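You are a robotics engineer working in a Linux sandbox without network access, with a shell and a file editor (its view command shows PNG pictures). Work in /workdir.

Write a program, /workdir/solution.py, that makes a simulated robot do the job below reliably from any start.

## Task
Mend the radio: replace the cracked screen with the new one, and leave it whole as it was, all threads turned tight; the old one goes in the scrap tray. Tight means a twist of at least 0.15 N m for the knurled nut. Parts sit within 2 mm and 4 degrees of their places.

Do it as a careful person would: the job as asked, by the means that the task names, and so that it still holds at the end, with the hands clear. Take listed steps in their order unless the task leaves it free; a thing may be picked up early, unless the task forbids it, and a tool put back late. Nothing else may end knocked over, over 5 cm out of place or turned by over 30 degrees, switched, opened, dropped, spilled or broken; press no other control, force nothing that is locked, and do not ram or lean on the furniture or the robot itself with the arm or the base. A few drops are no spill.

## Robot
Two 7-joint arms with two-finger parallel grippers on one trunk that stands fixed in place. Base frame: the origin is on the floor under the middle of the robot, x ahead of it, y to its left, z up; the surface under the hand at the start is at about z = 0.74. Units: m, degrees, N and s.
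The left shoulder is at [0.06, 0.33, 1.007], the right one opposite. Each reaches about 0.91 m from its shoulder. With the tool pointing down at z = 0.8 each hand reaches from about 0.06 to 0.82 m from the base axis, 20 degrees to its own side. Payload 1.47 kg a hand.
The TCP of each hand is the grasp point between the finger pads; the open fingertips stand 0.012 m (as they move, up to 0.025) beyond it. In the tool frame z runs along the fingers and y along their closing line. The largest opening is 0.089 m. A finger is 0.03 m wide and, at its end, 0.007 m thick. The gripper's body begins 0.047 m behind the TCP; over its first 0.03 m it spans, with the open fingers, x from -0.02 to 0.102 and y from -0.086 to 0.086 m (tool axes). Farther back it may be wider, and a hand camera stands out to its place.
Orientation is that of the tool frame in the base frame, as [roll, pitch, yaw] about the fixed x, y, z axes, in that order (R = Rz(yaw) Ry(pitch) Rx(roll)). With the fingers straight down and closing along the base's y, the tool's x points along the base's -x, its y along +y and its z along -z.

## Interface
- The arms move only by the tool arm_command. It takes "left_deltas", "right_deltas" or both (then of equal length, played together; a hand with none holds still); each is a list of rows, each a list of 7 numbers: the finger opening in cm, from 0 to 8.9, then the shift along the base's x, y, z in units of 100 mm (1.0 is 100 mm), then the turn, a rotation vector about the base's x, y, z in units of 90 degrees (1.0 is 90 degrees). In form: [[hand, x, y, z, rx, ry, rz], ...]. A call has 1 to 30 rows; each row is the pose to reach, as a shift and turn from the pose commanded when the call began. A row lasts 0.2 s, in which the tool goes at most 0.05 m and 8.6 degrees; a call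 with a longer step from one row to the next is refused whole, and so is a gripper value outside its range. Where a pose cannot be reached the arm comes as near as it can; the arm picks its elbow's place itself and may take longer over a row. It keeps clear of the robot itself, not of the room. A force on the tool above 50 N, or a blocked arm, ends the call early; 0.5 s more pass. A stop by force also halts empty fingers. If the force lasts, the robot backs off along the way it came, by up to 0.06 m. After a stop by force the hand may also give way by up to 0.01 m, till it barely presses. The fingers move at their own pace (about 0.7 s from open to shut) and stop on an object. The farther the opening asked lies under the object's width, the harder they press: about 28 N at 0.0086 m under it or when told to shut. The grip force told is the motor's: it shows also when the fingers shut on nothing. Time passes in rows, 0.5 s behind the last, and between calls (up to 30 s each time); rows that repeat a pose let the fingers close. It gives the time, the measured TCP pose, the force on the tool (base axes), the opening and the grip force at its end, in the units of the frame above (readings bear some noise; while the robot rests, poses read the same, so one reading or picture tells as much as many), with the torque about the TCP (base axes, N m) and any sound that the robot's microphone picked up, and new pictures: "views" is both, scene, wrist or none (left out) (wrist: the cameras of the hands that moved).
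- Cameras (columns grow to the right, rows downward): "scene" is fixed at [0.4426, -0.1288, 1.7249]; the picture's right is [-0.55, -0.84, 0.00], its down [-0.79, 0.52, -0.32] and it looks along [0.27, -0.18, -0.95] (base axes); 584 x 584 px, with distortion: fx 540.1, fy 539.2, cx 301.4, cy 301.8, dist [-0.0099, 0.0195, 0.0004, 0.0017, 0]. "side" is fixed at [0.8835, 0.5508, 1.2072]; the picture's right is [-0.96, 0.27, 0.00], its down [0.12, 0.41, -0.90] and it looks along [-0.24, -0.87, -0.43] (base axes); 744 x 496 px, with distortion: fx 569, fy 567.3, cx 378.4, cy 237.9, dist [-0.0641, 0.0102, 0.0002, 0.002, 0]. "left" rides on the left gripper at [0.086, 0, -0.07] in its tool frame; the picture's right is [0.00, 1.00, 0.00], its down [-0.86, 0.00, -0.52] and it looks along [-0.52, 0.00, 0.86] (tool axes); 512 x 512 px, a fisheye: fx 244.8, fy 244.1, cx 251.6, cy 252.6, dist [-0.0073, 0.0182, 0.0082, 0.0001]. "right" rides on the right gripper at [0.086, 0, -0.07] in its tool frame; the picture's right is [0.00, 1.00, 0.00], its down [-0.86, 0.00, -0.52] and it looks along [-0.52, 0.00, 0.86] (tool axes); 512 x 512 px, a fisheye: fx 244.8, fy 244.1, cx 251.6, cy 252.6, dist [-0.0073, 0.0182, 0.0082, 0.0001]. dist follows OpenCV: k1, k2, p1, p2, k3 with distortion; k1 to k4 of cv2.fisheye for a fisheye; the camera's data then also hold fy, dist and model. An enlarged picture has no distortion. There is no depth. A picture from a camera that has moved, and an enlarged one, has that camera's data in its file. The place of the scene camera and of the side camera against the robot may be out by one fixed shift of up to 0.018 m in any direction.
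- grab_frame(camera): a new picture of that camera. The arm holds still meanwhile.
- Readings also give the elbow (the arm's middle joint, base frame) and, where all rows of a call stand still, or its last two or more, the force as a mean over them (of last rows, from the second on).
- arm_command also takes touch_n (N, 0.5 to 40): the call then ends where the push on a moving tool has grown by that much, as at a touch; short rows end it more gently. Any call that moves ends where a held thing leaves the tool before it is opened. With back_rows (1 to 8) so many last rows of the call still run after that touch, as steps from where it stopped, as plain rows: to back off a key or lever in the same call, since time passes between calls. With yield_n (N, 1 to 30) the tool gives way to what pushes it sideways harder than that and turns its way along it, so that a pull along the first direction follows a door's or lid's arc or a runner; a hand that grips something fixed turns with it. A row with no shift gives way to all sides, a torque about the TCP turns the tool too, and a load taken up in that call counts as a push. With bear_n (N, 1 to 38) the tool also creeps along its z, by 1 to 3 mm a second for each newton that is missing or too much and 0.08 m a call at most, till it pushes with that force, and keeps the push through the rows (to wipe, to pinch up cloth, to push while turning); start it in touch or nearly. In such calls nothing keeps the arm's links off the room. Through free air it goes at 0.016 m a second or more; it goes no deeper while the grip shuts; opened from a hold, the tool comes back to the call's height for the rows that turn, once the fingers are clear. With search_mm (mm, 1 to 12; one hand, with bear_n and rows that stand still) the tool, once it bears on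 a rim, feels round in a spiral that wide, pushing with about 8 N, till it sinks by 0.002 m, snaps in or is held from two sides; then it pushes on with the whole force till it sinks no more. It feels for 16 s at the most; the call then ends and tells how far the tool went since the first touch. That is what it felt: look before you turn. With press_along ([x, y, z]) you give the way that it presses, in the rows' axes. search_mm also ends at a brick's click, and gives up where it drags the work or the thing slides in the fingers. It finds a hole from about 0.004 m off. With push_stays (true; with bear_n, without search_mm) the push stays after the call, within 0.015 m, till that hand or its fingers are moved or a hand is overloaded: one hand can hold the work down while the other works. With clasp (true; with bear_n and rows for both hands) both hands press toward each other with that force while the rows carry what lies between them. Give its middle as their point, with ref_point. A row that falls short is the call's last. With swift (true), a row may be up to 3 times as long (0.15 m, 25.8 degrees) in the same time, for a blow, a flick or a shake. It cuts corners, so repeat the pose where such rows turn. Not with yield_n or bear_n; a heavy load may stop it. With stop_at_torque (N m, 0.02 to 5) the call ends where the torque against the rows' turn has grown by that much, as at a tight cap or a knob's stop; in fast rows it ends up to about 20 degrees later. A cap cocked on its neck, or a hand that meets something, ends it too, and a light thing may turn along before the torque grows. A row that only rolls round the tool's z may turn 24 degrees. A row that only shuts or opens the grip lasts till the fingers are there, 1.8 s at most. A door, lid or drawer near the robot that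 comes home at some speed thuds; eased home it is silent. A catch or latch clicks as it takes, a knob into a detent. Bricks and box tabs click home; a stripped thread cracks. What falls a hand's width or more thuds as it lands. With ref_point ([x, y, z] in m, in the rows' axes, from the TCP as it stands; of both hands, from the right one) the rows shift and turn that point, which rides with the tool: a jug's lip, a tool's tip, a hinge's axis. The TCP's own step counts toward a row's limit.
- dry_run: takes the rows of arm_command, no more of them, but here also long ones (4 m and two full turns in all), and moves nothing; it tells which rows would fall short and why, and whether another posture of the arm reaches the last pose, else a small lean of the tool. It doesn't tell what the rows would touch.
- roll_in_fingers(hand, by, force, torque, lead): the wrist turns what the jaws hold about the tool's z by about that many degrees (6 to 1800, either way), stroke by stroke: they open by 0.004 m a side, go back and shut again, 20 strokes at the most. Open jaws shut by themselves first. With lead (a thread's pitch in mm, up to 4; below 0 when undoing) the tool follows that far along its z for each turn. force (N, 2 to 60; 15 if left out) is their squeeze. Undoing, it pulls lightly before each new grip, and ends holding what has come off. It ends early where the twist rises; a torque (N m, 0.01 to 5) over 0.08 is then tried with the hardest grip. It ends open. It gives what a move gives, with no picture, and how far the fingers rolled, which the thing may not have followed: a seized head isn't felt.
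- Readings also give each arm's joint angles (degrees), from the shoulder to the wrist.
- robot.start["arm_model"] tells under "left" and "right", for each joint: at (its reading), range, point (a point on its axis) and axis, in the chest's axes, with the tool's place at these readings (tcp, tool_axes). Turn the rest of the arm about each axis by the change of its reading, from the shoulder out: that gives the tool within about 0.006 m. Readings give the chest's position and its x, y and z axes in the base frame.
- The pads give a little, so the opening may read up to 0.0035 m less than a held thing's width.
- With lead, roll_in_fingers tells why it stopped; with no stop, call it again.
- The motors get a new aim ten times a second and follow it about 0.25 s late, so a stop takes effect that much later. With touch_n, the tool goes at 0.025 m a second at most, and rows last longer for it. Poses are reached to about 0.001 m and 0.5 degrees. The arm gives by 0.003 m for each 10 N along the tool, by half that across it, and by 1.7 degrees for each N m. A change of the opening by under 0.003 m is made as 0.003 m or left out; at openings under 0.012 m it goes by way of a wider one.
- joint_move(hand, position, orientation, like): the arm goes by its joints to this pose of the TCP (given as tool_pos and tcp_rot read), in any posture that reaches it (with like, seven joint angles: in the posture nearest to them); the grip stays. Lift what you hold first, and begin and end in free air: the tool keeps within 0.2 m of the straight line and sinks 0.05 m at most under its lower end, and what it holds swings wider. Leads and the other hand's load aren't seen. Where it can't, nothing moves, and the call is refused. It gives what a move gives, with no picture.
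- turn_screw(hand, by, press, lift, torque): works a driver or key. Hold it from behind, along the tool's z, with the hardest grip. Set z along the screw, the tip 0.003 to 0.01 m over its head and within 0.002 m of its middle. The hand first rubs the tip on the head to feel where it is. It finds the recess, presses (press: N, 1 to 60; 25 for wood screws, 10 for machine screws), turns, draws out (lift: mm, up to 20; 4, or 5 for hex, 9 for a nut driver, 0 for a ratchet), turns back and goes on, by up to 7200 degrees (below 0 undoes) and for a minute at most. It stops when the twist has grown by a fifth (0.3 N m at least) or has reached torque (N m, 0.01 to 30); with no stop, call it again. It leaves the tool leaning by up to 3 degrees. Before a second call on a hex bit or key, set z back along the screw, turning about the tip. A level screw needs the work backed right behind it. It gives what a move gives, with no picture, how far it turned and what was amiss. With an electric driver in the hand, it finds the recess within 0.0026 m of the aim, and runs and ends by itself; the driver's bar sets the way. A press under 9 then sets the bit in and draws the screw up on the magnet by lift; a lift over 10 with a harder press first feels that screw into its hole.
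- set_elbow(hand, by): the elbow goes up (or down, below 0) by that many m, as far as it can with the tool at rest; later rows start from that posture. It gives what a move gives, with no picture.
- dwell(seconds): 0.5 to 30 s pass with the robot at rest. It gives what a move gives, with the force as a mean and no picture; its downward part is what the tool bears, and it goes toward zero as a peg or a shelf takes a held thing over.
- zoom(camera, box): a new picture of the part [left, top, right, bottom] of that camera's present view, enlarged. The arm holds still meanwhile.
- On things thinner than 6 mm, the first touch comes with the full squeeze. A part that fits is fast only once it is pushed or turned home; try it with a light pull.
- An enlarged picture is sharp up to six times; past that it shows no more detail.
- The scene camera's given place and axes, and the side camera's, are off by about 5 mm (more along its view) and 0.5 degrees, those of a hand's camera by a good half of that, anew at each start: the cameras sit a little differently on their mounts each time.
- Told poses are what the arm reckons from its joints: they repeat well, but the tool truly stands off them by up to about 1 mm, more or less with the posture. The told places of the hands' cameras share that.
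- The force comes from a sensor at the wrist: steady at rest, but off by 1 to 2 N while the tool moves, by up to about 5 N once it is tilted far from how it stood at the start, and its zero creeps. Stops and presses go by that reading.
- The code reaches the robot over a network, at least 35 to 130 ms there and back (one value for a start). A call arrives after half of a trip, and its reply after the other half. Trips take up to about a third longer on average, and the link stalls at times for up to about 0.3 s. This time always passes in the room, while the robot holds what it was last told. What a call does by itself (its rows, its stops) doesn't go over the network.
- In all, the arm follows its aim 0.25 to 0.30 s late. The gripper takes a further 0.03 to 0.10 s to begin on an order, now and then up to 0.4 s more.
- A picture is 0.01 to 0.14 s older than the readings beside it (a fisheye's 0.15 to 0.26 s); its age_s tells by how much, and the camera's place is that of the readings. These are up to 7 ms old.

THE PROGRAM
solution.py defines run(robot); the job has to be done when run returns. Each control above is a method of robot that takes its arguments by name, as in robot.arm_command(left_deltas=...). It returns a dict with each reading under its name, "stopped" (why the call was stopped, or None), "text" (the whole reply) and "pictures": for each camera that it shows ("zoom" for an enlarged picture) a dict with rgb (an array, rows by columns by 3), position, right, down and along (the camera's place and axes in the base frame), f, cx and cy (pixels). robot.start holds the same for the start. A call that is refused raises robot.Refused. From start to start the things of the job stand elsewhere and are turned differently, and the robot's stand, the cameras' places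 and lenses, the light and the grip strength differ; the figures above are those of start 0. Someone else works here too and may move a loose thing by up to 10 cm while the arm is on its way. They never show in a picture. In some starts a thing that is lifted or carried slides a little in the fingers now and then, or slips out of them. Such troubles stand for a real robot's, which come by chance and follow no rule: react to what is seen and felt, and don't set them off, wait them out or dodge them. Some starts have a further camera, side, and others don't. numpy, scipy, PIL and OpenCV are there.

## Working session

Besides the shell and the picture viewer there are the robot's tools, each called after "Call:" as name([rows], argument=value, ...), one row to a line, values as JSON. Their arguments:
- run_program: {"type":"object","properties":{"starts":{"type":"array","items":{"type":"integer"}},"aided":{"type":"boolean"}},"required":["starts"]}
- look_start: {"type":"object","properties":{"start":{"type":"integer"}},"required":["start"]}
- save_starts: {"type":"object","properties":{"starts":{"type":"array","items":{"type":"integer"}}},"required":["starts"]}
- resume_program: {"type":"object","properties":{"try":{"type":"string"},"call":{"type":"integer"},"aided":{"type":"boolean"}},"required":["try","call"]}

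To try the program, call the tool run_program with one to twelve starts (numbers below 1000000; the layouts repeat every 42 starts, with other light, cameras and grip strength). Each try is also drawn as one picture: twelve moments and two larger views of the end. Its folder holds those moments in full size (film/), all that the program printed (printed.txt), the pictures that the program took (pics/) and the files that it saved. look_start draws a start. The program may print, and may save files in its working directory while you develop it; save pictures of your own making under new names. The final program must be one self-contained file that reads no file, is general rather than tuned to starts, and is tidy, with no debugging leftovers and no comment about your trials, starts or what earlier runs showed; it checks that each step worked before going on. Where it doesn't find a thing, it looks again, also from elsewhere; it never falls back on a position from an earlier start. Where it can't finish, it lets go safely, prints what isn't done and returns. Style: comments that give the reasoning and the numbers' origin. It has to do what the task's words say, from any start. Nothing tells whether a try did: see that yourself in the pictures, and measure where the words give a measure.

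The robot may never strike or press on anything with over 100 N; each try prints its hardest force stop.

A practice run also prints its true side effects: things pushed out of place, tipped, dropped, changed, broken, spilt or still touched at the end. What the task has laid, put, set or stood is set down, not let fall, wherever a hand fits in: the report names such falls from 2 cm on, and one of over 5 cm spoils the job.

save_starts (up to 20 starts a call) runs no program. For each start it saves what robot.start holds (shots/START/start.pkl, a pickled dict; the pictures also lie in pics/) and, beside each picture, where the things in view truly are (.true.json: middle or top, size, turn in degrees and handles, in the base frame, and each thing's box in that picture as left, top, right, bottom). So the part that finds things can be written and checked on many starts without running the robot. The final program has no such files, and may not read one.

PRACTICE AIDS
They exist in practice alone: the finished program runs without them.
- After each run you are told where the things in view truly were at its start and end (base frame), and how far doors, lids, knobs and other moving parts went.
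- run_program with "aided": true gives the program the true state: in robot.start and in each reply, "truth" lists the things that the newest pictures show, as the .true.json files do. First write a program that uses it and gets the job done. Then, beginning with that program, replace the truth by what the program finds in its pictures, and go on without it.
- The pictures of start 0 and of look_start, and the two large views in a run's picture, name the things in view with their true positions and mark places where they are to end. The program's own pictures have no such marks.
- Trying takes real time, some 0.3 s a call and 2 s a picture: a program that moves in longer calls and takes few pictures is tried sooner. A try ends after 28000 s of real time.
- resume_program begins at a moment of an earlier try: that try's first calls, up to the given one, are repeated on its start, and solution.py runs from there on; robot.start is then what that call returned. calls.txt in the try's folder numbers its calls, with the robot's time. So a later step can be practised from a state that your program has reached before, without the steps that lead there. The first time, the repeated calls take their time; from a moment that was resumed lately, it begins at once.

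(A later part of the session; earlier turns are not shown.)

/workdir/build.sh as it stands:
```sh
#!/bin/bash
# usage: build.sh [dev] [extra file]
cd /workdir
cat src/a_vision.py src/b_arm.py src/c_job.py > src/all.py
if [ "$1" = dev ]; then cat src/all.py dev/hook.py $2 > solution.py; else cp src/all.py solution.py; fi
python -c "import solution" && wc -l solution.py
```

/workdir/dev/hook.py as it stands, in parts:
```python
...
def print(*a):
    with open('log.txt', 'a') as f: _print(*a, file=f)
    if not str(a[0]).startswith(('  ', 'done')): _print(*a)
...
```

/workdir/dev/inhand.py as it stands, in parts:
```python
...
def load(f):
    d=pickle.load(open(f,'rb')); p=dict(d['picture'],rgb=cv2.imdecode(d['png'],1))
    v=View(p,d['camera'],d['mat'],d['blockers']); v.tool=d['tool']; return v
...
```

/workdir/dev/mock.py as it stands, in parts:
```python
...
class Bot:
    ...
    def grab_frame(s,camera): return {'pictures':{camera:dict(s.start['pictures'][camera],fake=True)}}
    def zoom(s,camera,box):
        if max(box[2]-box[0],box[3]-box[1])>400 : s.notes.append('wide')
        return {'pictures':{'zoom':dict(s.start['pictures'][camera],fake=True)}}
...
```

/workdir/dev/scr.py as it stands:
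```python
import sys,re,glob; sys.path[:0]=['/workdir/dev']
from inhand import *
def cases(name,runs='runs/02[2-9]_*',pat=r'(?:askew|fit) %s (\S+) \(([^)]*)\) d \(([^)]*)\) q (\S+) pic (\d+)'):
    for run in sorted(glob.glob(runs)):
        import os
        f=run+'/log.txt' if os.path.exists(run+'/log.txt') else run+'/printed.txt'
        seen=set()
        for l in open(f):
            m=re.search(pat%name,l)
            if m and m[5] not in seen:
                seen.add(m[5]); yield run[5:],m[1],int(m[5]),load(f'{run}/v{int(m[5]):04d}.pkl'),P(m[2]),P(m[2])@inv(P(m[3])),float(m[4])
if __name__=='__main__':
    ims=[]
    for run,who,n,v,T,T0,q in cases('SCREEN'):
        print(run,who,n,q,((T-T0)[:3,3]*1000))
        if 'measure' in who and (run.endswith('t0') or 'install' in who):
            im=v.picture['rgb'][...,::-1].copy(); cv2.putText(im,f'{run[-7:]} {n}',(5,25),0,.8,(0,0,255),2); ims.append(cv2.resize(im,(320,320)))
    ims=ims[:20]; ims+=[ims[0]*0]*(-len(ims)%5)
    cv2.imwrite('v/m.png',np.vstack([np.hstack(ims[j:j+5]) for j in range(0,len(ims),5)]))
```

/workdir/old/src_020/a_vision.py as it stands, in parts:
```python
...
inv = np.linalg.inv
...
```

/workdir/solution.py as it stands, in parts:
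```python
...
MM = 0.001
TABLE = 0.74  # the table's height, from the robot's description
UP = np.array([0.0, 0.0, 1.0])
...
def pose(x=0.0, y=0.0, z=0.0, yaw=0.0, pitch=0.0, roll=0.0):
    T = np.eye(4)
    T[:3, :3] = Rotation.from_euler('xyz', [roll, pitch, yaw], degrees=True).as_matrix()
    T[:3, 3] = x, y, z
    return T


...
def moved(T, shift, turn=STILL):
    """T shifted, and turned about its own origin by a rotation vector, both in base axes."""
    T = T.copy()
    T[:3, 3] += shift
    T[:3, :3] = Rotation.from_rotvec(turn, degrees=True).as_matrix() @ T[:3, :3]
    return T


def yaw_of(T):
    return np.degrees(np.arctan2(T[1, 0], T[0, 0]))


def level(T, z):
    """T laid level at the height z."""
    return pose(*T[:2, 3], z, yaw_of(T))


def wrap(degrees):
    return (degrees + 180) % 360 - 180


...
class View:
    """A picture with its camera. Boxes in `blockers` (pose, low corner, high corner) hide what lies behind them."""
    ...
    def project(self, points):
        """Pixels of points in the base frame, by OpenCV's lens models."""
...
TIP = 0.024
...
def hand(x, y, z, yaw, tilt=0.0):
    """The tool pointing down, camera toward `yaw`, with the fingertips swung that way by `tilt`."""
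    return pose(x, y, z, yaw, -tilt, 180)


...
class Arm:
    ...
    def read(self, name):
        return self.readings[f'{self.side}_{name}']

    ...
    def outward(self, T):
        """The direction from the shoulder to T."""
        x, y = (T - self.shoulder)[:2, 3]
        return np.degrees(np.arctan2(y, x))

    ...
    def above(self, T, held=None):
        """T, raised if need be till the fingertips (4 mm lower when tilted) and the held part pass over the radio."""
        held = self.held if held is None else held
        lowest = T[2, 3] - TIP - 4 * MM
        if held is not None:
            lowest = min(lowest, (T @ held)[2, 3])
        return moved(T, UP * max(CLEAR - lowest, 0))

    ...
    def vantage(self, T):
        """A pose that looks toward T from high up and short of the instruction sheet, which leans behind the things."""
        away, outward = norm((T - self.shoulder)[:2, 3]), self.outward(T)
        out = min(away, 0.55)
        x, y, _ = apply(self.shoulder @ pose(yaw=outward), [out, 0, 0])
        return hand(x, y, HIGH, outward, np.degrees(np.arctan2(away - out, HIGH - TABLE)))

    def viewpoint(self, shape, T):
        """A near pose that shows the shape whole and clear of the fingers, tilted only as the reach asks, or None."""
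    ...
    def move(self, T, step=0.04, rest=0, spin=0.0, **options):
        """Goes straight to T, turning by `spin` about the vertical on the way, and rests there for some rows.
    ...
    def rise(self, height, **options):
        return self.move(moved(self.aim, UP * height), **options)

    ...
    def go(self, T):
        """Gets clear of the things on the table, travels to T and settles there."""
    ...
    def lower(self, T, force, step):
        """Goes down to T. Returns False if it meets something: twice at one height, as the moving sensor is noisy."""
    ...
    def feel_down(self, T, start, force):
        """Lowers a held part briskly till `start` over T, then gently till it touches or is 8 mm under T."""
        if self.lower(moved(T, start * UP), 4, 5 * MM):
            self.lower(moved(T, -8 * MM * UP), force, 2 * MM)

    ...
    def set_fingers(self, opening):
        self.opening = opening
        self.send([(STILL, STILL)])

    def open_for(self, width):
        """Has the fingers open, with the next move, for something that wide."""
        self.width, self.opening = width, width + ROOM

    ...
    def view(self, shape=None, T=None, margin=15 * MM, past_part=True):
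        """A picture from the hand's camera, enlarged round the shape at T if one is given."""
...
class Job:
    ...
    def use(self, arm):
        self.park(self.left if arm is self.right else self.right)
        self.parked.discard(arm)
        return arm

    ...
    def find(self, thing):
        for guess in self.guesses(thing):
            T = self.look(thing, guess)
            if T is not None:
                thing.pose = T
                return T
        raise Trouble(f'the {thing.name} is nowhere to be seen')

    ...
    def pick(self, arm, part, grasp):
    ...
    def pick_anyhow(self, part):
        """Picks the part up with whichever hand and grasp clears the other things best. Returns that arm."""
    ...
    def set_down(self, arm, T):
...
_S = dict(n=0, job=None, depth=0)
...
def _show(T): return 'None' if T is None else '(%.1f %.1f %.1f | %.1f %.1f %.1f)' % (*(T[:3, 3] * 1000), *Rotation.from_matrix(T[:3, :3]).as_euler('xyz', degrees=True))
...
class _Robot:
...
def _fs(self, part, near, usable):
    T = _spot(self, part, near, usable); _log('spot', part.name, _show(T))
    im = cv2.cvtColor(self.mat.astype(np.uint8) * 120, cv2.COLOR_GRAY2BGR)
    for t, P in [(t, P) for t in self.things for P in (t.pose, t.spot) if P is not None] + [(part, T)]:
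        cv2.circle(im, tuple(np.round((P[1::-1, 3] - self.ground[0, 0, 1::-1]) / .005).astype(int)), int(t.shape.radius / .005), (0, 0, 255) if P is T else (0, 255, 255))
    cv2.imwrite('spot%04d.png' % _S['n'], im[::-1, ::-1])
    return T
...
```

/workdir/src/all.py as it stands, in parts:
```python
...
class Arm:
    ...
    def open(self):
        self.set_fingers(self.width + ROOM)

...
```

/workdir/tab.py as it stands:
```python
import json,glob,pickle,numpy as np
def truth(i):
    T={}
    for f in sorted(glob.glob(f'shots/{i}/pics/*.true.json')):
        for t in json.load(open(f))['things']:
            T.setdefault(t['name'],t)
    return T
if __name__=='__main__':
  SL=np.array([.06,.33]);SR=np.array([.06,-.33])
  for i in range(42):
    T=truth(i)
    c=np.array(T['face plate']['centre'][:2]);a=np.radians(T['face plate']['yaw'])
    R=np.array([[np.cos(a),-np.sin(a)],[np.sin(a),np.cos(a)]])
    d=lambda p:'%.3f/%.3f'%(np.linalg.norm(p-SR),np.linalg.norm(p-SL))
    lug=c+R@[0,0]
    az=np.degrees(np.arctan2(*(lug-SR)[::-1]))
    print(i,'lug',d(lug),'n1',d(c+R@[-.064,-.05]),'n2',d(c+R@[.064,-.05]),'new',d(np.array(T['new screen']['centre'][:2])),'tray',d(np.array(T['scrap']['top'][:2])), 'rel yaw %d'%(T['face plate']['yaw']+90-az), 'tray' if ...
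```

```bash
cd /workdir && ls -la dev && for f in dev/res*.py; do echo "## $f"; cat $f | head -60; done; cat dev/ed.py; cat dev/mock.py
```

```text
total 204
drwxr-xr-x  2 agent agent  4096 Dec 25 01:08 .
drwxr-xr-x 10 agent agent  4096 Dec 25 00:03 ..
-rw-r--r--  1 agent agent 13903 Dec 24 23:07 a_vision_old.py
-rw-r--r--  1 agent agent   827 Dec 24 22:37 col.py
-rw-r--r--  1 agent agent  2124 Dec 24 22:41 col2.py
-rw-r--r--  1 agent agent   725 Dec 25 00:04 crack.py
-rw-r--r--  1 agent agent   491 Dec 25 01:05 crack2.py
-rw-r--r--  1 agent agent  1160 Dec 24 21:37 e1.py
-rw-r--r--  1 agent agent  1137 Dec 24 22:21 e10.py
-rw-r--r--  1 agent agent  3723 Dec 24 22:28 e11.py
-rw-r--r--  1 agent agent  1060 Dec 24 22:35 e12.py
-rw-r--r--  1 agent agent  3103 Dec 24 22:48 e13.py
-rw-r--r--  1 agent agent   921 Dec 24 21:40 e2.py
-rw-r--r--  1 agent agent  1157 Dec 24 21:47 e3.py
-rw-r--r--  1 agent agent  1428 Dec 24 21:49 e4.py
-rw-r--r--  1 agent agent  2687 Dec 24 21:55 e5.py
-rw-r--r--  1 agent agent  2286 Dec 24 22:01 e6.py
-rw-r--r--  1 agent agent  1572 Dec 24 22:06 e7.py
-rw-r--r--  1 agent agent   881 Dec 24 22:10 e8.py
-rw-r--r--  1 agent agent  1189 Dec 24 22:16 e9.py
-rw-r--r--  1 agent agent   389 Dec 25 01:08 ed.py
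-rw-r--r--  1 agent agent  3545 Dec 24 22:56 geo.py
-rw-r--r--  1 agent agent  2585 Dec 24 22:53 geo2.py
-rw-r--r--  1 agent agent  2021 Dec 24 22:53 geo3.py
-rw-r--r--  1 agent agent   645 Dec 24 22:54 geo4.py
-rw-r--r--  1 agent agent  1703 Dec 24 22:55 geo5.py
-rw-r--r--  1 agent agent  1214 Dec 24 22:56 geo6.py
-rw-r--r--  1 agent agent  5260 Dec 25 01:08 hook.py
-rw-r--r--  1 agent agent  1226 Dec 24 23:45 inhand.py
-rw-r--r--  1 agent agent  5385 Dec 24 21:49 lib0.py
-rw-r--r--  1 agent agent   400 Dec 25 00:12 m1.py
-rw-r--r--  1 agent agent  3418 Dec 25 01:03 match_try.py
-rw-r--r--  1 agent agent  6857 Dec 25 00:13 mock.py
-rw-r--r--  1 agent agent   358 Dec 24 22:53 mount.pkl
-rw-r--r--  1 agent agent   855 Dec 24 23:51 nutfit.py
-rw-r--r--  1 agent agent   727 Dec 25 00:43 nutpics.py
-rw-r--r--  1 agent agent   965 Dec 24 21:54 ortho.py
-rw-r--r--  1 agent agent  1001 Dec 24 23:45 scores.py
-rw-r--r--  1 agent agent  1082 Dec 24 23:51 scores2.py
-rw-r--r--  1 agent agent  1072 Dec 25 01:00 scr.py
-rw-r--r--  1 agent agent   593 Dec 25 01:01 scr2.py
-rw-r--r--  1 agent agent  1348 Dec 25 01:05 scr3.py
-rwxr-xr-x  1 agent agent   400 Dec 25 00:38 sl.sh
-rw-r--r--  1 agent agent  2976 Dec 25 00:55 stud.py
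-rw-r--r--  1 agent agent   871 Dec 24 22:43 t1.py
## dev/res*.py
def edit(f,*pairs):
    f='/workdir/src/'+f; s=open(f).read()
    for a,b in zip(pairs[::2],pairs[1::2]):
        assert s.count(a)==1,(s.count(a),a)
        s=s.replace(a,b)
    open(f,'w').write(s)
def between(f,a,b,new):
    f='/workdir/src/'+f; s=open(f).read(); assert s.count(a)==1,(s.count(a),a); i=s.index(a); j=s.index(b,i) if b else len(s)
    open(f,'w').write(s[:i]+new+s[j:])
"""Ideal-world stand-in to check the job's logic, reach and parking on all layouts."""
import sys,pickle,importlib,traceback; sys.path[:0]=['/workdir','/workdir/src']
import numpy as np, cv2
import all as S
from all import pose,inv,MM,yaw_of,wrap,moved,apply
apart=lambda A,B:(S.distance(A,B),S.angle(A,B))
from tab import truth
from scipy.spatial.transform import Rotation
class Refused(Exception): pass
class Bot:
    Refused=Refused
    def __init__(s,i):
        s.start=pickle.load(open(f'/workdir/shots/{i}/start.pkl','rb')); s.st=dict(s.start); T=truth(i); s.notes=[]; s.t=0
        R=pose(*T['face plate']['centre'][:2],.74,T['face plate']['yaw'])
        s.th={'body':[S.BODY,R,0],'plate':[S.PLATE,R@pose(0,0,.026),.0141],'frame':[S.FRAME,R@pose(0,-.046,.026),.045],'old':[S.SCREEN,R@pose(0,-.046,.021),.0318],
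          'n0':[S.NUT,R@pose(-.064,-.05,.042),.024],'n1':[S.NUT,R@pose(.064,-.05,.042),.024],'new':[S.SCREEN,pose(*T['new screen']['centre'][:2],.74,T['new screen']['yaw']),.0318],
          'tray':[S.TRAY,pose(*T['scrap']['top'][:2],.74,T.get('scrap tray',{}).get('yaw',0)),0]}
        s.first={k:v[1].copy() for k,v in s.th.items()}
        s.thread={'n0':0,'n1':0}; s.held={'left':None,'right':None}; s.path=[]; s.maxtilt=0; s.used=set()
        s.T={h:pose(*s.st[h+'_tool_pos'],*s.st[h+'_tcp_rot'][::-1]) for h in s.held}; s.j={h:s.st[h+'_joint angles'][6] for h in s.held}
    def wid(s,h):
        n,H=s.held[h]; return np.linalg.norm(inv(H)[:2,1]*{'plate':(.0141,.022),'frame':(.065,.045),'old':(.052,.0318),'new':(.052,.0318)}.get(n,(.0243,.0243)))
    def floor(s,n,P):
        loc=(inv(s.th['body'][1])@P)[:3,3]
        if np.hypot(*loc[:2])<.1: return .74+{'n0':.0475,'n1':.0475,'plate':.026,'frame':.026}.get(n,.021)
        return .744 if apart(P,s.th['tray'][1])[0]<.05 else .74
    def arm_command(s,**k):
        h='left' if 'left_deltas' in k else 'right'; rows=np.array(k[h+'_deltas']); assert 1<=len(rows)<=30; sg=1 if h=='left' else -1
        sh=np.array([.06,.33*sg,1.007]); az=lambda T:np.degrees(np.arctan2(T[1,3]-sh[1],T[0,3]-sh[0]))
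        T0=s.T[h]; stop=None; F=0; M=0; s.t+=.6
        for r in rows:
            assert 0<=r[0]<=8.9; s.t+=.2
            T=moved(T0,r[1:4]/10,r[4:]*90); P=s.T[h]; d,a=apart(P,T)
            assert d<=.05 and (a<=8.6 or (d<1e-9 and a<=24 and abs(T[:3,2]-P[:3,2]).max()<1e-6)),(d,a)
            dy=wrap(yaw_of(T)-yaw_of(P)); s.j[h]+=sg*(dy*.92-(az(T)-az(P)))
            if abs(s.j[h])>172: s.notes.append('j7 %s %.0f'%(h,s.j[h]))
            v=sh-apply(T,[0,0,-.247]); ax=v@T[:3,2]; st=np.hypot(ax,np.sqrt(v@v-ax*ax)-.076)
            if st>.645: s.notes.append('stretch %s %.3f'%(h,st))
            if s.held[h]:
                n,H=s.held[h]
                if n in s.thread and s.thread[n] is not None:
                    s.thread[n]+=dy; s.th[n][1][2,3]=.782+np.clip(s.thread[n],0,2100)/360e3
                    if s.thread[n]>2300: s.thread[n]=None; s.held[h]=(n,inv(T)@s.th[n][1])
                    elif s.thread[n]<0:
                        M=.25; s.thread[n]=0
                        if 'stop_at_torque' in k: stop='torque'
                    elif T[2,3]>T0[2,3]+.002: F=-4
                else:
                    Q=T@H; f=s.floor(n,Q)
                    if Q[2,3]<f and 'touch_n' in k: T=moved(T,[0,0,f-Q[2,3]]); stop="row's line"
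                    s.th[n][1]=T@H
                    if n in s.thread and Q[2,3]<f and f>.78 and dy<-5: s.thread[n]=2160
                    s.maxtilt=max(s.maxtilt,np.degrees(np.arccos(min(1,-T[2,2])))); s.used.add(h)
            s.T[h]=T; s.path.append((h,T[:3,3].copy(),s.held[h] and s.held[h][0]))
            if r[0]<1 and not s.held[h]:
                tip=apply(T,[0,0,.024]); c=[(np.linalg.norm(tip-apply(P,[0,0,{'plate':.02,'old':.008,'new':.008}.get(n,.004)])),n) for n,(_,P,w) in s.th.items() if w and not(n=='old' and apart(P,s.th['frame'][1])[0]<.01)]
                if min(c)[0]<.012: s.held[h]=(min(c)[1],inv(T)@s.th[min(c)[1]][1])
            elif r[0]>1: s.held[h]=None
            if stop: break
        e=Rotation.from_matrix(s.T[h][:3,:3]).as_euler('xyz',degrees=True)
        s.st.update({'stopped':stop,'text':'','clock':s.t,h+'_tool_pos':list(s.T[h][:3,3]),h+'_tcp_rot':list(e),h+'_ft_force':[0,0,F],h+'_moment':[0,0,M],h+'_grip_width':s.wid(h) if s.held[h] else rows[-1][0]/100,h+'_joint angles':[0]*6+[s.j[h]]})
        return dict(s.st)
    def grab_frame(s,camera): return {'pictures':{camera:dict(s.start['pictures'][camera],fake=True)}}
    def zoom(s,camera,box):
        if max(box[2]-box[0],box[3]-box[1])>400 : s.notes.append('wide')
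        return {'pictures':{'zoom':dict(s.start['pictures'][camera],fake=True)}}
B=None
def fit(view,shape,T,loose=None,spans=None):
    c=[(apart(P,T)[0],n) for n,(sh,P,_) in B.th.items() if sh is shape]
    return (1.0,shape.nearest(B.th[min(c)[1]][1].copy(),T)) if min(c)[0]<.015 else (.1,T.copy())
S.fit=fit
S.candidates=lambda view,shape,z,centre,half,count=3:[(.8,P.copy()) for sh,P,_ in B.th.values() if sh is shape and abs(P[2,3]-z)<.003 and (abs(P[:2,3]-centre)<half).all()]
S.camera_seat=lambda *a:(np.eye(4),1)
if hasattr(S,'cracked'): S.cracked=lambda view,T:apart(T,B.th['old'][1])[0]<.01
nm=S.Job.note_mat; S.Job.note_mat=lambda s,v:v if v.picture.get('fake') else nm(s,v)
init=S.Job.__init__
def _i(s,r): init(s,r); B.job=s
S.Job.__init__=_i
if __name__=='__main__':
  ims=[]
  for i in map(int,sys.argv[1:]) if len(sys.argv)>1 else range(42):
    B=Bot(i); out=[]; S.print=lambda *a:out.append(' '.join(a))
    try: S.run(B)
    except Exception: out.append(traceback.format_exc())
    ok=all(apart(B.th[n][1],B.first[n])[0]<.001 for n in('plate','frame')) and apart(B.th['new'][1],B.first['old'])[0]<.001 and apart(B.th['old'][1],B.first['tray'])[0]<.03 and B.thread=={'n0':0,'n1':0}
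    print(i,'OK' if ok else 'FAIL','t %.0f'%B.t,'tilt %.0f'%B.maxtilt,B.used,sorted(set(B.notes))[-3:],[o for o in out if not o.startswith('done')][:3],flush=True)
    G=S.grid((.6,-.1),(.4,.65),.74,.003); v=S.View(B.start['pictures']['scene']); im=np.clip(v.sample(v.project(G))[...,::-1]*1.5,0,255).astype(np.uint8).copy()
    m=cv2.resize(B.job.mat.astype(np.uint8),im.shape[1::-1]); im[m>0]=im[m>0]*.5+[0,60,0]
    px=lambda p:tuple(np.round((p[1::-1]-G[0,0,1::-1])/.003).astype(int))
    for (h,p,n),(h2,q,_) in zip(B.path,B.path[1:]):
        if h==h2 and p[2]<.93: cv2.line(im,px(p),px(q),(0,255,255) if n else (255,128,0) if h=='right' else (255,0,255))
    pl=[p for h,p,n in B.path if n=='plate' and p[2]<.79]
    if pl: cv2.circle(im,px(pl[0]),int(.113/.003),(255,255,255))
    im=im[::-1,::-1].copy(); cv2.putText(im,str(i),(5,20),0,.7,(0,0,255),2); ims.append(im)
  for k in range(0,len(ims),15):
    g=ims[k:k+15]; g+=[g[0]*0]*(15-len(g)); cv2.imwrite('/workdir/v/mock%d.png'%(k//15),np.vstack([np.hstack(g[j:j+3]) for j in range(0,15,3)]))cat: 'dev/res*.py': No such file or directory
```

View /workdir/start0/pics/000_side.png

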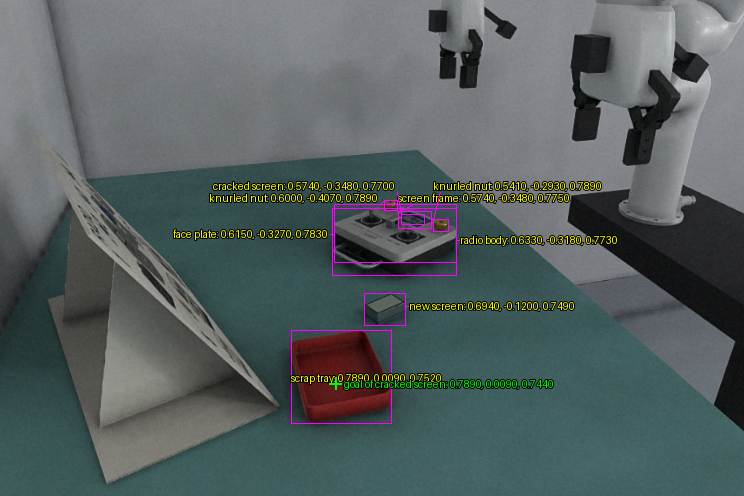

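```bash
cd /workdir && cat dev/stud.py; ls runs/026_start86/pics | head -5; for d in runs/026_*; do echo -n "$d "; ls $d/pics | grep -c side; done; python - <<'E'
import pickle,numpy as np
for r in ('026_start86','026_start96'):
  import glob
  for f in sorted(glob.glob(f'/workdir/runs/{r}/state*')):
    s=pickle.load(open(f,'rb')); print(f,s['name'],[None if t['pose'] is None else np.round(t['pose'][:2,3]*1000).tolist() for t in s['things']])
E
```

```text
import sys,re,glob; sys.path[:0]=['/workdir/dev']
from inhand import *
from scipy.optimize import least_squares
def sil(eye,c,prof):
    """silhouette points+normals (3D) of a solid of revolution: far arc of outermost level, and sides"""
    d=c[:2]-eye[:2]; a0=np.arctan2(d[1],d[0]); pts=[];ns=[]
    for a in a0+np.radians(np.linspace(-85,85,18)):
        n=np.array([np.cos(a),np.sin(a),0]); L=[c+n*r*MM+UP*z*MM for r,z in prof]
        pts.append(max(L,key=lambda p:(p-eye)@n/abs((p-eye)[2]))); ns.append(n)
    for s in (-1,1):
        a=a0+s*np.radians(92); n=np.array([np.cos(a),np.sin(a),0])
        for z in np.linspace(-6,-2,5): pts.append(c+n*prof[0][0]*MM+UP*z*MM); ns.append(n)
    return np.array(pts),np.array(ns)
def studfit(v,c,prof):
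    c=c.copy()
    for span in (25,10,5):
        p,n=sil(v.camera[:3,3],c,prof); px=v.project(p); al=v.project(p+np.cross(UP,n)*MM)-px; out=v.project(p+n*MM)-px
        al[18:]=v.project(p[18:]+UP*MM)-px[18:]
        ac=al[:,::-1]*[1,-1]/norm(al,axis=1,keepdims=True); ac*=np.sign((ac*out).sum(1))[:,None]
        st=np.arange(-span,span+.1,.25); pr=(v.sample(px[:,None]+ac[:,None]*st[:,None])*BRASS).sum(-1)
        f=pr[:,:-8]-pr[:,8:]; fo=px+ac*st[4:-4][f.argmax(1)][:,None]
        r=least_squares(lambda x:((v.project(p+np.r_[x,0]*MM)-fo)*ac).sum(1),[0,0],loss='soft_l1'); c[:2]+=r.x*MM
    return c,r.fun,fo
ims=[]
for run in sorted(glob.glob('runs/022_*')):
    L=open(run+'/printed.txt').read().split('\n')
    for i,l in enumerate(L):
        m=re.search(r'askew NUT measure_hold<install \(([^)]*)\).*pic (\d+)',l)
        if m:
            v=load(f'{run}/v{int(m[2]):04d}.pkl'); N=P(m[1])
            pl=P([re.search(r'fit PLATE confirm<confirm_radio \(([^)]*)\)',x)[1] for x in L[i-4:i] if 'confirm_radio' in x][-1])
            c0=min((apply(pl,[x,-.05,.026]) for x in(-.064,.064)),key=lambda p:norm(p[:2]-N[:2,3]))
            srch=any('r insert' in x for x in L[i:i+8])
            touch=[re.search(r'-> \[([^\]]*)\]',x)[1] for x in L[i:i+8] if 'touch_n' in x][-1]; touch=np.array(touch.split(),float)/1000
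            c1=c0.copy(); c1[2]=.792
            c,res,fo=studfit(v,c1,[(3,-1.2),(1.8,0)])
            R=v.tool[:3,:3]; nut=N[:3,3]+touch-v.tool[:3,3]
            print(run[-7:],m[2],srch,'plate z %.1f'%(pl[2,3]*1e3),'stud-platestud',((c-c0)@R)[:2]*1e3,'nut@touch - stud',((nut-c)@R)[:2]*1e3,'-platestud',((nut-c0)@R)[:2]*1e3,'nut z %.1f'%(nut[2]*1e3),'rms %.2f'%res.std(), 'mean %.2f'%res.mean())
            im=v.picture['rgb'][...,::-1].copy(); o=(v.project(c)-[50,75]).astype(int); o=np.maximum(o,0)
            im=cv2.resize(im[o[1]:o[1]+100,o[0]:o[0]+100],None,fx=4,fy=4,interpolation=cv2.INTER_CUBIC)
            for q in v.project(sil(v.camera[:3,3],c,[(3,-1.2),(1.8,0)])[0]): cv2.circle(im,tuple(np.round((q-o+.5)*4-.5).astype(int)),1,(0,0,255),-1)
            ims.append(im)
ims+=[ims[0]*0]*(-len(ims)%4)
cv2.imwrite('v/m.png',np.vstack([np.hstack(ims[j:j+4]) for j in range(0,len(ims),4)]))
000_left.json
000_left.png
000_right.json
000_right.png
000_scene.json
runs/026_start100 2
runs/026_start86 2
runs/026_start87 2
runs/026_start88 2
runs/026_start90 2
runs/026_start91 2
runs/026_start92 2
runs/026_start93 2
runs/026_start96 2
runs/026_start97 2
runs/026_start98 2
runs/026_start99 2
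/workdir/runs/026_start86/state0000.pkl find the radio [None, None, None, None, None, None, None, None]
/workdir/runs/026_start86/state0020.pkl find the scrap tray and the new screen [[451.0, -363.0], None, [436.0, -283.0], [378.0, -397.0], [451.0, -363.0], [410.0, -342.0], [410.0, -342.0], None]
/workdir/runs/026_start86/state0032.pkl unscrew the left nut [[451.0, -363.0], [714.0, -29.0], [436.0, -283.0], [378.0, -397.0], [451.0, -363.0], [410.0, -342.0], [410.0, -342.0], [563.0, -141.0]]
/workdir/runs/026_start86/state0090.pkl unscrew the right nut [[451.0, -362.0], [714.0, -29.0], [425.0, -165.0], [377.0, -396.0], [451.0, -362.0], [410.0, -341.0], [410.0, -341.0], [563.0, -141.0]]
/workdir/runs/026_start86/state0148.pkl take out the face plate [[452.0, -361.0], [714.0, -29.0], [425.0, -165.0], [305.0, -495.0], [452.0, -361.0], [411.0, -340.0], [411.0, -340.0], [563.0, -141.0]]
/workdir/runs/026_start86/state0165.pkl take out the screen frame [[451.0, -362.0], [714.0, -29.0], [425.0, -165.0], [305.0, -495.0], [665.0, -505.0], [410.0, -341.0], [410.0, -341.0], [563.0, -141.0]]
/workdir/runs/026_start86/state0182.pkl put the cracked screen in the scrap tray [[451.0, -362.0], [714.0, -29.0], [425.0, -165.0], [305.0, -495.0], [665.0, -505.0], [305.0, -225.0], [410.0, -341.0], [563.0, -141.0]]
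/workdir/runs/026_start86/state0222.pkl fit the new screen [[452.0, -361.0], [713.0, -30.0], [425.0, -165.0], [305.0, -495.0], [665.0, -505.0], [305.0, -225.0], [714.0, -30.0], [563.0, -141.0]]
/workdir/runs/026_start86/state0245.pkl fit the screen frame [[452.0, -362.0], [713.0, -30.0], [425.0, -165.0], [305.0, -495.0], [665.0, -505.0], [305.0, -225.0], [714.0, -30.0], [411.0, -341.0]]
/workdir/runs/026_start86/state0267.pkl fit the face plate [[452.0, -362.0], [713.0, -30.0], [425.0, -165.0], [305.0, -495.0], [665.0, -505.0], [411.0, -341.0], [714.0, -30.0], [411.0, -341.0]]
/workdir/runs/026_start86/state0289.pkl screw the left nut on tight [[452.0, -362.0], [713.0, -30.0], [425.0, -165.0], [305.0, -495.0], [452.0, -362.0], [411.0, -341.0], [714.0, -30.0], [411.0, -341.0]]
/workdir/runs/026_start86/state0364.pkl screw the right nut on tight [[453.0, -362.0], [713.0, -30.0], [437.0, -282.0], [305.0, -495.0], [453.0, -362.0], [412.0, -341.0], [714.0, -30.0], [412.0, -341.0]]
/workdir/runs/026_start86/state0452.pkl see that the cracked screen still lies in the tray [[452.0, -362.0], [713.0, -30.0], [437.0, -282.0], [379.0, -396.0], [452.0, -362.0], [411.0, -341.0], [714.0, -30.0], [411.0, -341.0]]
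/workdir/runs/026_start86/state0457.pkl take the right hand away [[452.0, -362.0], [714.0, -29.0], [437.0, -282.0], [379.0, -396.0], [452.0, -362.0], [411.0, -341.0], [714.0, -30.0], [411.0, -341.0]]
/workdir/runs/026_start86/state0458.pkl take the left hand away [[452.0, -362.0], [714.0, -29.0], [437.0, -282.0], [379.0, -396.0], [452.0, -362.0], [411.0, -341.0], [714.0, -30.0], [411.0, -341.0]]
/workdir/runs/026_start96/state0000.pkl find the radio [None, None, None, None, None, None, None, None]
/workdir/runs/026_start96/state0019.pkl find the scrap tray and the new screen [[377.0, -101.0], None, [312.0, -52.0], [345.0, -176.0], [377.0, -101.0], [332.0, -113.0], [332.0, -113.0], None]
/workdir/runs/026_start96/state0031.pkl unscrew the left nut [[377.0, -101.0], [618.0, 21.0], [312.0, -52.0], [345.0, -176.0], [377.0, -101.0], [332.0, -113.0], [332.0, -113.0], [424.0, 72.0]]
/workdir/runs/026_start96/state0089.pkl unscrew the right nut [[379.0, -97.0], [618.0, 21.0], [280.0, 75.0], [346.0, -172.0], [379.0, -97.0], [334.0, -109.0], [334.0, -109.0], [424.0, 72.0]]
/workdir/runs/026_start96/state0147.pkl take out the face plate [[378.0, -97.0], [618.0, 21.0], [280.0, 75.0], [315.0, -285.0], [378.0, -97.0], [334.0, -108.0], [334.0, -108.0], [424.0, 72.0]]
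/workdir/runs/026_start96/state0164.pkl take out the screen frame [[378.0, -97.0], [618.0, 21.0], [280.0, 75.0], [315.0, -285.0], [540.0, -300.0], [334.0, -108.0], [334.0, -108.0], [424.0, 72.0]]
/workdir/runs/026_start96/state0181.pkl put the cracked screen in the scrap tray [[378.0, -97.0], [618.0, 21.0], [280.0, 75.0], [315.0, -285.0], [540.0, -300.0], [340.0, 160.0], [334.0, -108.0], [424.0, 72.0]]
/workdir/runs/026_start96/state0204.pkl fit the new screen [[378.0, -96.0], [617.0, 21.0], [280.0, 75.0], [315.0, -285.0], [540.0, -300.0], [340.0, 160.0], [618.0, 22.0], [424.0, 72.0]]
/workdir/runs/026_start96/state0226.pkl fit the screen frame [[378.0, -96.0], [617.0, 21.0], [280.0, 75.0], [315.0, -285.0], [540.0, -300.0], [340.0, 160.0], [618.0, 22.0], [334.0, -108.0]]
/workdir/runs/026_start96/state0263.pkl fit the face plate [[379.0, -96.0], [617.0, 21.0], [280.0, 75.0], [315.0, -285.0], [540.0, -300.0], [334.0, -108.0], [618.0, 22.0], [334.0, -108.0]]
/workdir/runs/026_start96/state0285.pkl screw the left nut on tight [[379.0, -96.0], [617.0, 21.0], [280.0, 75.0], [315.0, -285.0], [379.0, -96.0], [334.0, -108.0], [618.0, 22.0], [334.0, -108.0]]
/workdir/runs/026_start96/state0363.pkl screw the right nut on tight [[380.0, -95.0], [617.0, 21.0], [315.0, -47.0], [315.0, -285.0], [380.0, -95.0], [336.0, -107.0], [618.0, 22.0], [336.0, -107.0]]
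/workdir/runs/026_start96/state0439.pkl see that the cracked screen still lies in the tray [[378.0, -95.0], [617.0, 21.0], [313.0, -46.0], [346.0, -170.0], [378.0, -95.0], [333.0, -107.0], [618.0, 22.0], [333.0, -107.0]]
/workdir/runs/026_start96/state0444.pkl take the right hand away [[378.0, -95.0], [618.0, 22.0], [313.0, -46.0], [346.0, -170.0], [378.0, -95.0], [333.0, -107.0], [617.0, 22.0], [333.0, -107.0]]
/workdir/runs/026_start96/state0445.pkl take the left hand away [[378.0, -95.0], [618.0, 22.0], [313.0, -46.0], [346.0, -170.0], [378.0, -95.0], [333.0, -107.0], [617.0, 22.0], [333.0, -107.0]]
```

```bash
cd /workdir && awk '/^_run = run/,0' runs/025_start11/solution.py | head -80; head -3 runs/026_start86/calls.txt; sed -n 178,186p runs/026_start86/calls.txt; cat dev/inhand.py dev/scr3.py
```

```text
1 1.9 s arm_command
2 5.7 s arm_command
3 5.7 s grab_frame
178 295.8 s arm_command
179 298.1 s arm_command
180 299.1 s arm_command
181 300.1 s arm_command
182 301.5 s arm_command
183 304.9 s arm_command
184 304.9 s zoom
185 308.4 s arm_command
186 308.4 s zoom
import sys,re,pickle,glob; sys.path[:0]=['/workdir/src']
import numpy as np, cv2
import a_vision as S
from a_vision import *
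np.set_printoptions(precision=2,suppress=True,linewidth=200)
def load(f):
    d=pickle.load(open(f,'rb')); p=dict(d['picture'],rgb=cv2.imdecode(d['png'],1))
    v=View(p,d['camera'],d['mat'],d['blockers']); v.tool=d['tool']; return v
def P(s):
    a=[float(x) for x in s.replace('|','').split()]; return pose(*np.array(a[:3])/1000,a[5],a[4],a[3])
if __name__=='__main__':
  for run in sorted(glob.glob('runs/020_*')):
    seen=set()
    for l in open(run+'/printed.txt'):
        m=re.search(r'fit (\w+) take_hold \(([^)]*)\) d \(([^)]*)\) q (\S+) pic (\d+)',l)
        if not m or m[5] in seen: continue
        seen.add(m[5]); v=load(f'{run}/v{int(m[5]):04d}.pkl'); T0=P(m[2])@inv(P(m[3])); sh=getattr(S,m[1])
        out=[]
        shapes=[sh] if m[1]!='NUT' else [Shape((24.5,24.5,14),'brass',0,1,[ring(D,14,BRASS,bare=True),ring(h,14,BRASS,hole=True)]) for D,h in ((24,6.6),(23.8,6.6),(23.6,6.6))]
        for s in shapes:
            T,q=fit(v,s,T0,(4,4,4,0,0,4),(3,2,1,.6)); out.append('%s q%.2f'%(((T-T0)[:3,3]@v.tool[:3,:3]*1000*[1,1,-1]),q))
        print(run[-7:],m[1],m[5],'  '.join(out))
import sys; sys.path[:0]=['/workdir/dev']
from scr import *
import a_vision as A
def draw(v,sh,T,txt,size=400):
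    im=(255*np.clip(v.picture['rgb']/255*1.5,0,1)**.8).astype(np.uint8)[...,::-1].copy()
    pts,ac,fo,c,off=A.match_edges(v,sh,T,MM)
    for p,cc,o in zip(v.project(apply(T,pts)),c,off): cv2.circle(im,tuple(np.round(p*8).astype(int)),10,(0,255,0) if cc>CONTRAST and abs(o)<.6*MM else (0,0,255),-1,cv2.LINE_AA,3)
    cv2.putText(im,txt,(5,25),0,.7,(0,255,255),2); return cv2.resize(im,(size,size),interpolation=cv2.INTER_AREA)
def mont(ims,c):
    ims=list(ims)+[ims[0]*0]*(-len(ims)%c); cv2.imwrite('/workdir/v/m.png',np.vstack([np.hstack(ims[j:j+c]) for j in range(0,len(ims),c)]))
if __name__=='__main__':
  ims=[]
  for run,who,n,v,T,T0,q in cases('SCREEN'):
    if run.endswith('start0') and n==279: H=inv(v.tool)@T
    g=run.endswith('start0') and n>280 and 'measure' in who
    if g: T0=v.tool@H
    q1,F=fit_askew(v,SCREEN,T0,np.degrees(.8*MM/SCREEN.radius)); q2,F2=max((fit(v,SCREEN,T0,UNTILTED,s) for s in (NEAR,WIDE)),key=lambda f:f[0])
    print(run,who,n,'old %.2f new %.2f plain %.2f'%(q,q1,q2),'d',((F-(T0 if g else T))[:3,3]@v.tool[:3,:3]*1e3),'lean %.1f'%lean(F,T0))
    if g and n in(283,289,306,310,316,337,360,364) or n in(219,276,267,232): ims.append(draw(v,SCREEN,F,f'{run[-3:]} {n} {q1:.2f}'))
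  mont(ims[:12],4)
```

```bash
cd /workdir && tail -50 runs/025_start11/solution.py
```

```text
import numpy as np, pickle
np.set_printoptions(precision=2, suppress=True)
def run(robot):
    st = dict(robot.start)
    def P(): return np.array(st['right_tool_pos']) * 1000
    p0 = P(); aim = np.zeros(3)
    def to(*pts):
        nonlocal aim
        r = robot.arm_command(right_deltas=[[0, *((np.array(x) - aim) / 100).tolist(), 0, 0, 0] for x in pts]); st.update(r); aim = np.array(pts[-1], float)
    for r in (1.0, 1.6, 2.2, 3.0):
      for dx, dy in [(r, 0), (-r, 0), (0, r), (0, -r)]:
        to((*aim[:2], 4), (dx, dy, 4), (dx, dy, 4), (dx, dy, 4)); a = P() - p0
        to(*[(dx, dy, z) for z in (2, 1, 0, -1, -2, -3, -3, -3)])
        print((dx, dy), 'hover', a, 'end', P() - p0, st['right_ft_force'], st['right_grip_width'])
```

```bash
cd /workdir && cat > dev/res.py <<'E'
"""usage: res.py RUN CALL body.py  -> builds solution.py that restores the state saved at CALL and runs body(job)"""
import sys,base64,subprocess
run,call,body=sys.argv[1:4]
raw=base64.b64encode(open(f'/workdir/runs/{run}/state{int(call):04d}.pkl','rb').read()).decode()
open('/tmp/extra.py','w').write(f'''
import base64 as _b64
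_STATE=_pickle.loads(_b64.b64decode("{raw}"))
{open(body).read()}
def run(robot):
    start=dict(robot.start); start['pictures']={{}}
    for c in ('scene','right','left'):
        r=robot.grab_frame(camera=c); start['pictures'][c]=r['pictures'][c]
    R=_Robot(robot); R.start=start; _S['n']={int(call)}+3
    job=Job(R); st=_STATE
    job.mat=np.unpackbits(st['mat'])[:job.mat.size].reshape(job.mat.shape).astype(bool)
    for t,d in zip(job.things,st['things']): vars(t).update(d)
    for a,d in zip(job.arms,st['arms']):
        a.mount,a.aim,a.opening,a.width=d['mount'],d['aim'],d['opening'],d['width']; a.first_view.mat=d['mat']
    job.parked={{a for a in job.arms if a.side in st['parked']}}
    try: body(job)
    except Exception: print(_tb.format_exc())
    print('END clock', job.right.readings['clock'], 'calls', _S['n'])
''')
subprocess.run(['/workdir/build.sh','dev','/tmp/extra.py'])
E
cat > dev/q1.py <<'E'
def side(job, T, tag):
    r = job.robot.grab_frame(camera='side')['pictures']['side']
    v = View(r); p = v.project(T[:3, 3] + 0.03 * UP); h = 70
    box = [int(max(p[0] - h, 0)), int(max(p[1] - h, 0)), int(p[0] + h), int(p[1] + h)]
    z = job.robot.zoom(camera='side', box=box)['pictures']['zoom']['rgb']
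    cv2.imwrite('s%04d_%s.png' % (_S['n'], tag), z[..., ::-1])

def body(job):
    arm = job.use(job.right)
    for part, (a, w, h), where in ((job.nuts[0], (24.3, 24.3, 14), (0.43, 0.04)), (job.new, (32, 52, 19), (0.43, 0.04)), (job.frame, (45, 65, 17.5), (0.43, 0.04))):
        job.find(part)
        home = part.pose
        T = pose(*where, TABLE); T = T @ pose(yaw=arm.outward(T))
        yaw = 0 if part in job.nuts else 90
        grasp = min((part.grasp(y, 0) for y in (yaw, yaw + 180)), key=lambda g: abs(wrap(yaw_of(part.pose @ g) - arm.outward(part.pose))))
        job.pick(arm, part, grasp)
        job.set_down(arm, T @ pose(yaw=-yaw_of(grasp)))
        a, w, h = a * MM, w * MM, h * MM
        for k in range(4):
            arm.open_for(w)
            tool = T @ hand(a / 2 - 4.5 * MM, 0, 13.5 * MM, 0, 50) @ pose(z=-TIP)
            arm.go(arm.above(tool))
            print('lower', arm.lower(tool, 5, 5 * MM))
            if k < 2: side(job, T, 'grasp')
            arm.set_fingers(0.0)
            held = inv(arm.tool) @ T
            arm.rise(0.04, step=0.01)
            # a quarter turn forward; the part's middle stays over the spot
            turned = T @ pose(z=a / 2) @ pose(pitch=85) @ pose(z=-h / 2)
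            end = turned @ inv(held)
            arm.move(moved(end, 0.04 * UP), step=0.01)
            arm.feel_down(end, 12 * MM, 2.5)
            print('end', _show(arm.tool), 'of', _show(end))
            if k < 2: side(job, T, 'turned')
            arm.open()
            arm.move(arm.above(arm.aim), step=0.02)
            a, h = h, a
            for P in (arm.vantage(T), arm.viewpoint(part.shape, T), arm.viewpoint(part.shape, T) @ pose(yaw=60)):
                arm.go(P); v = arm.view(part.shape, T, 0.03)
                cv2.imwrite('t%04d.png' % _S['n'], v.picture['rgb'][..., ::-1])
            print(part.name, k, _S['n'], [t for t in job.right.readings.get('truth', []) if 0] )
        job.find(part)
        job.pick_anyhow(part)
        job.set_down(arm, level(home, TABLE))
E
python dev/res.py 026_start86 182 dev/q1.py
```

```text
1423 solution.py
```

Call:
resume_program(try="026_start86", call=182)

```text
start 86: the program ran to its end; ended at 813 s after 317 calls; force stops 0; side effects: rr bezel is still touched; picture: runs/027_start86/film.png
truly, at the start (base frame, m): radio body middle [0.469, -0.371, 0.773], turned -117.0 degrees; new screen middle [0.563, -0.141, 0.749], turned -129.0 degrees; screen frame middle [0.411, -0.341, 0.775], turned -117.0 degrees; face plate middle [0.452, -0.362, 0.783], turned -117.0 degrees; knurled nut middle [0.436, -0.282, 0.789], turned -117.0 degrees; knurled nut middle [0.378, -0.396, 0.789], turned -117.0 degrees; cracked screen middle [0.411, -0.341, 0.77], turned -117.0 degrees; scrap top [0.714, -0.029, 0.744], turned -57.0 degrees; scrap tray middle [0.714, -0.029, 0.752], turned -57.0 degrees
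truly, at the end (base frame, m): radio body middle [0.469, -0.37, 0.773], turned -117.0 degrees; new screen middle [0.562, -0.141, 0.749], turned -129.0 degrees; screen frame middle [0.5, -0.3, 0.953], turned -180.0 degrees; face plate middle [0.666, -0.505, 0.757], turned -117.0 degrees; knurled nut middle [0.426, -0.165, 0.747], turned -61.0 degrees; knurled nut middle [0.305, -0.495, 0.747], turned -34.0 degrees; cracked screen middle [0.41, -0.34, 0.77], turned -117.0 degrees; scrap top [0.714, -0.029, 0.744], turned -57.0 degrees; scrap tray middle [0.714, -0.029, 0.752], turned -57.0 degrees
True
end (445.0 54.7 769.2 | 179.7 35.1 45.0) of (444.9 54.9 764.8 | 180.0 35.0 44.9)
left nut 0 222 []
lower True
end (440.9 50.7 769.1 | 180.0 35.1 44.9) of (441.1 50.9 764.5 | 180.0 34.9 45.0)
left nut 1 242 []
lower True
end (445.5 54.8 769.2 | 179.9 35.2 44.8) of (444.9 54.5 764.3 | 179.8 35.1 44.8)
left nut 2 258 []
lower True
end (441.1 50.0 769.2 | -179.8 35.0 44.8) of (441.0 50.1 764.4 | -179.9 35.0 44.9)
left nut 3 274 []
lower True
end (443.3 53.7 767.4 | 180.0 35.0 45.0) of (443.5 53.5 763.8 | -179.9 35.1 45.0)
new screen 0 328 []
lower True
end (438.7 48.5 767.2 | 179.8 34.9 44.6) of (438.3 48.5 764.3 | 179.8 35.0 44.8)
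new screen 1 348 []
lower True
end (443.5 52.5 767.2 | 180.0 34.8 45.0) of (443.4 52.9 764.4 | -179.9 34.8 45.0)
new screen 2 364 []
lower True
end (437.9 48.7 767.5 | -179.6 35.0 45.1) of (438.2 48.5 764.4 | -179.8 34.9 45.2)
new screen 3 380 []
lower True
end (443.9 53.9 767.2 | -179.7 34.7 45.1) of (443.7 54.2 764.7 | -179.8 34.8 45.0)
screen frame 0 437 []
lower True
end (434.8 42.7 777.4 | -179.9 34.8 45.2) of (433.7 43.4 763.6 | -179.9 34.9 45.2)
screen frame 1 456 []
lower True
end (444.0 54.2 796.8 | 179.8 34.9 44.7) of (444.0 53.9 764.2 | 179.9 34.9 44.9)
screen frame 2 471 []
lower True
end (433.3 44.3 767.9 | -179.8 35.1 45.4) of (433.6 44.0 763.0 | -179.9 35.0 45.3)
screen frame 3 487 []
Traceback (most recent call last):
  File "solution.py", line 1421, in run
    try: body(job)
         ~~~~^^^^^
  File "solution.py", line 1408, in body
    job.set_down(arm, level(home, TABLE))
    ~~~~~~~~~~~~^^^^^^^^^^^^^^^^^^^^^^^^^
  File "solution.py", line 974, in set_down
    arm.go(arm.above(T @ inv(arm.held)))
    ~~~~~~^^^^^^^^^^^^^^^^^^^^^^^^^^^^^^
  File "solution.py", line 593, in go
    self.untwist()
    ~~~~~~~~~~~~^^
  File "solution.py", line 581, in untwist
    self.note(self.robot.joint_move(hand=self.side, position=position, orientation=[180, 0, 0],
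              ~~~~~~~~~~~~~~~~~~~~~^^^^^^^^^^^^^^^^^^^^^^^^^^^^^^^^^^^^^^^^^^^^^^^^^^^^^^^^^^^^
  File "solution.py", line 1326, in call
    r = getattr(s._r, name)(**k)
Refused: it found no way there; nothing moved

END clock 812.7 calls 499
```

```bash
cd /workdir && ls runs/027_start86 | grep "^[st][0-9]" | tr '\n' ' '; python - <<'E'
import cv2,glob,numpy as np,os
def m(fs,c,s,out):
    ims=[]
    for f in fs:
        im=cv2.imread(f); im=(255*np.clip(im/255*1.5,0,1)**.8).astype(np.uint8); im=cv2.resize(im,(s,s),interpolation=cv2.INTER_AREA); cv2.putText(im,os.path.basename(f),(5,18),0,.55,(0,255,255),1); ims.append(im)
    ims+=[ims[0]*0]*(-len(ims)%c); cv2.imwrite(out,np.vstack([np.hstack(ims[j:j+c]) for j in range(0,len(ims),c)]))
m(sorted(glob.glob('/workdir/runs/027_start86/s0*.png')),4,380,'/workdir/v/m.png')
t=sorted(glob.glob('/workdir/runs/027_start86/t0*.png'))
for i in range(3): m([f for k in range(3) for f in t[12*i+k:12*i+12:3]],4,380,'/workdir/v/m%d.png'%i)
E
```

```text
s0206_grasp.png s0214_turned.png s0226_grasp.png s0234_turned.png s0312_grasp.png s0320_turned.png s0332_grasp.png s0340_turned.png s0421_grasp.png s0429_turned.png s0441_grasp.png s0448_turned.png t0218.png t0220.png t0222.png t0238.png t0240.png t0242.png t0254.png t0256.png t0258.png t0270.png t0272.png t0274.png t0324.png t0326.png t0328.png t0344.png t0346.png t0348.png t0360.png t0362.png t0364.png t0376.png t0378.png t0380.png t0433.png t0435.png t0437.png t0452.png t0454.png t0456.png t0467.png t0469.png t0471.png t0483.png t0485.png t0487.png 
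```

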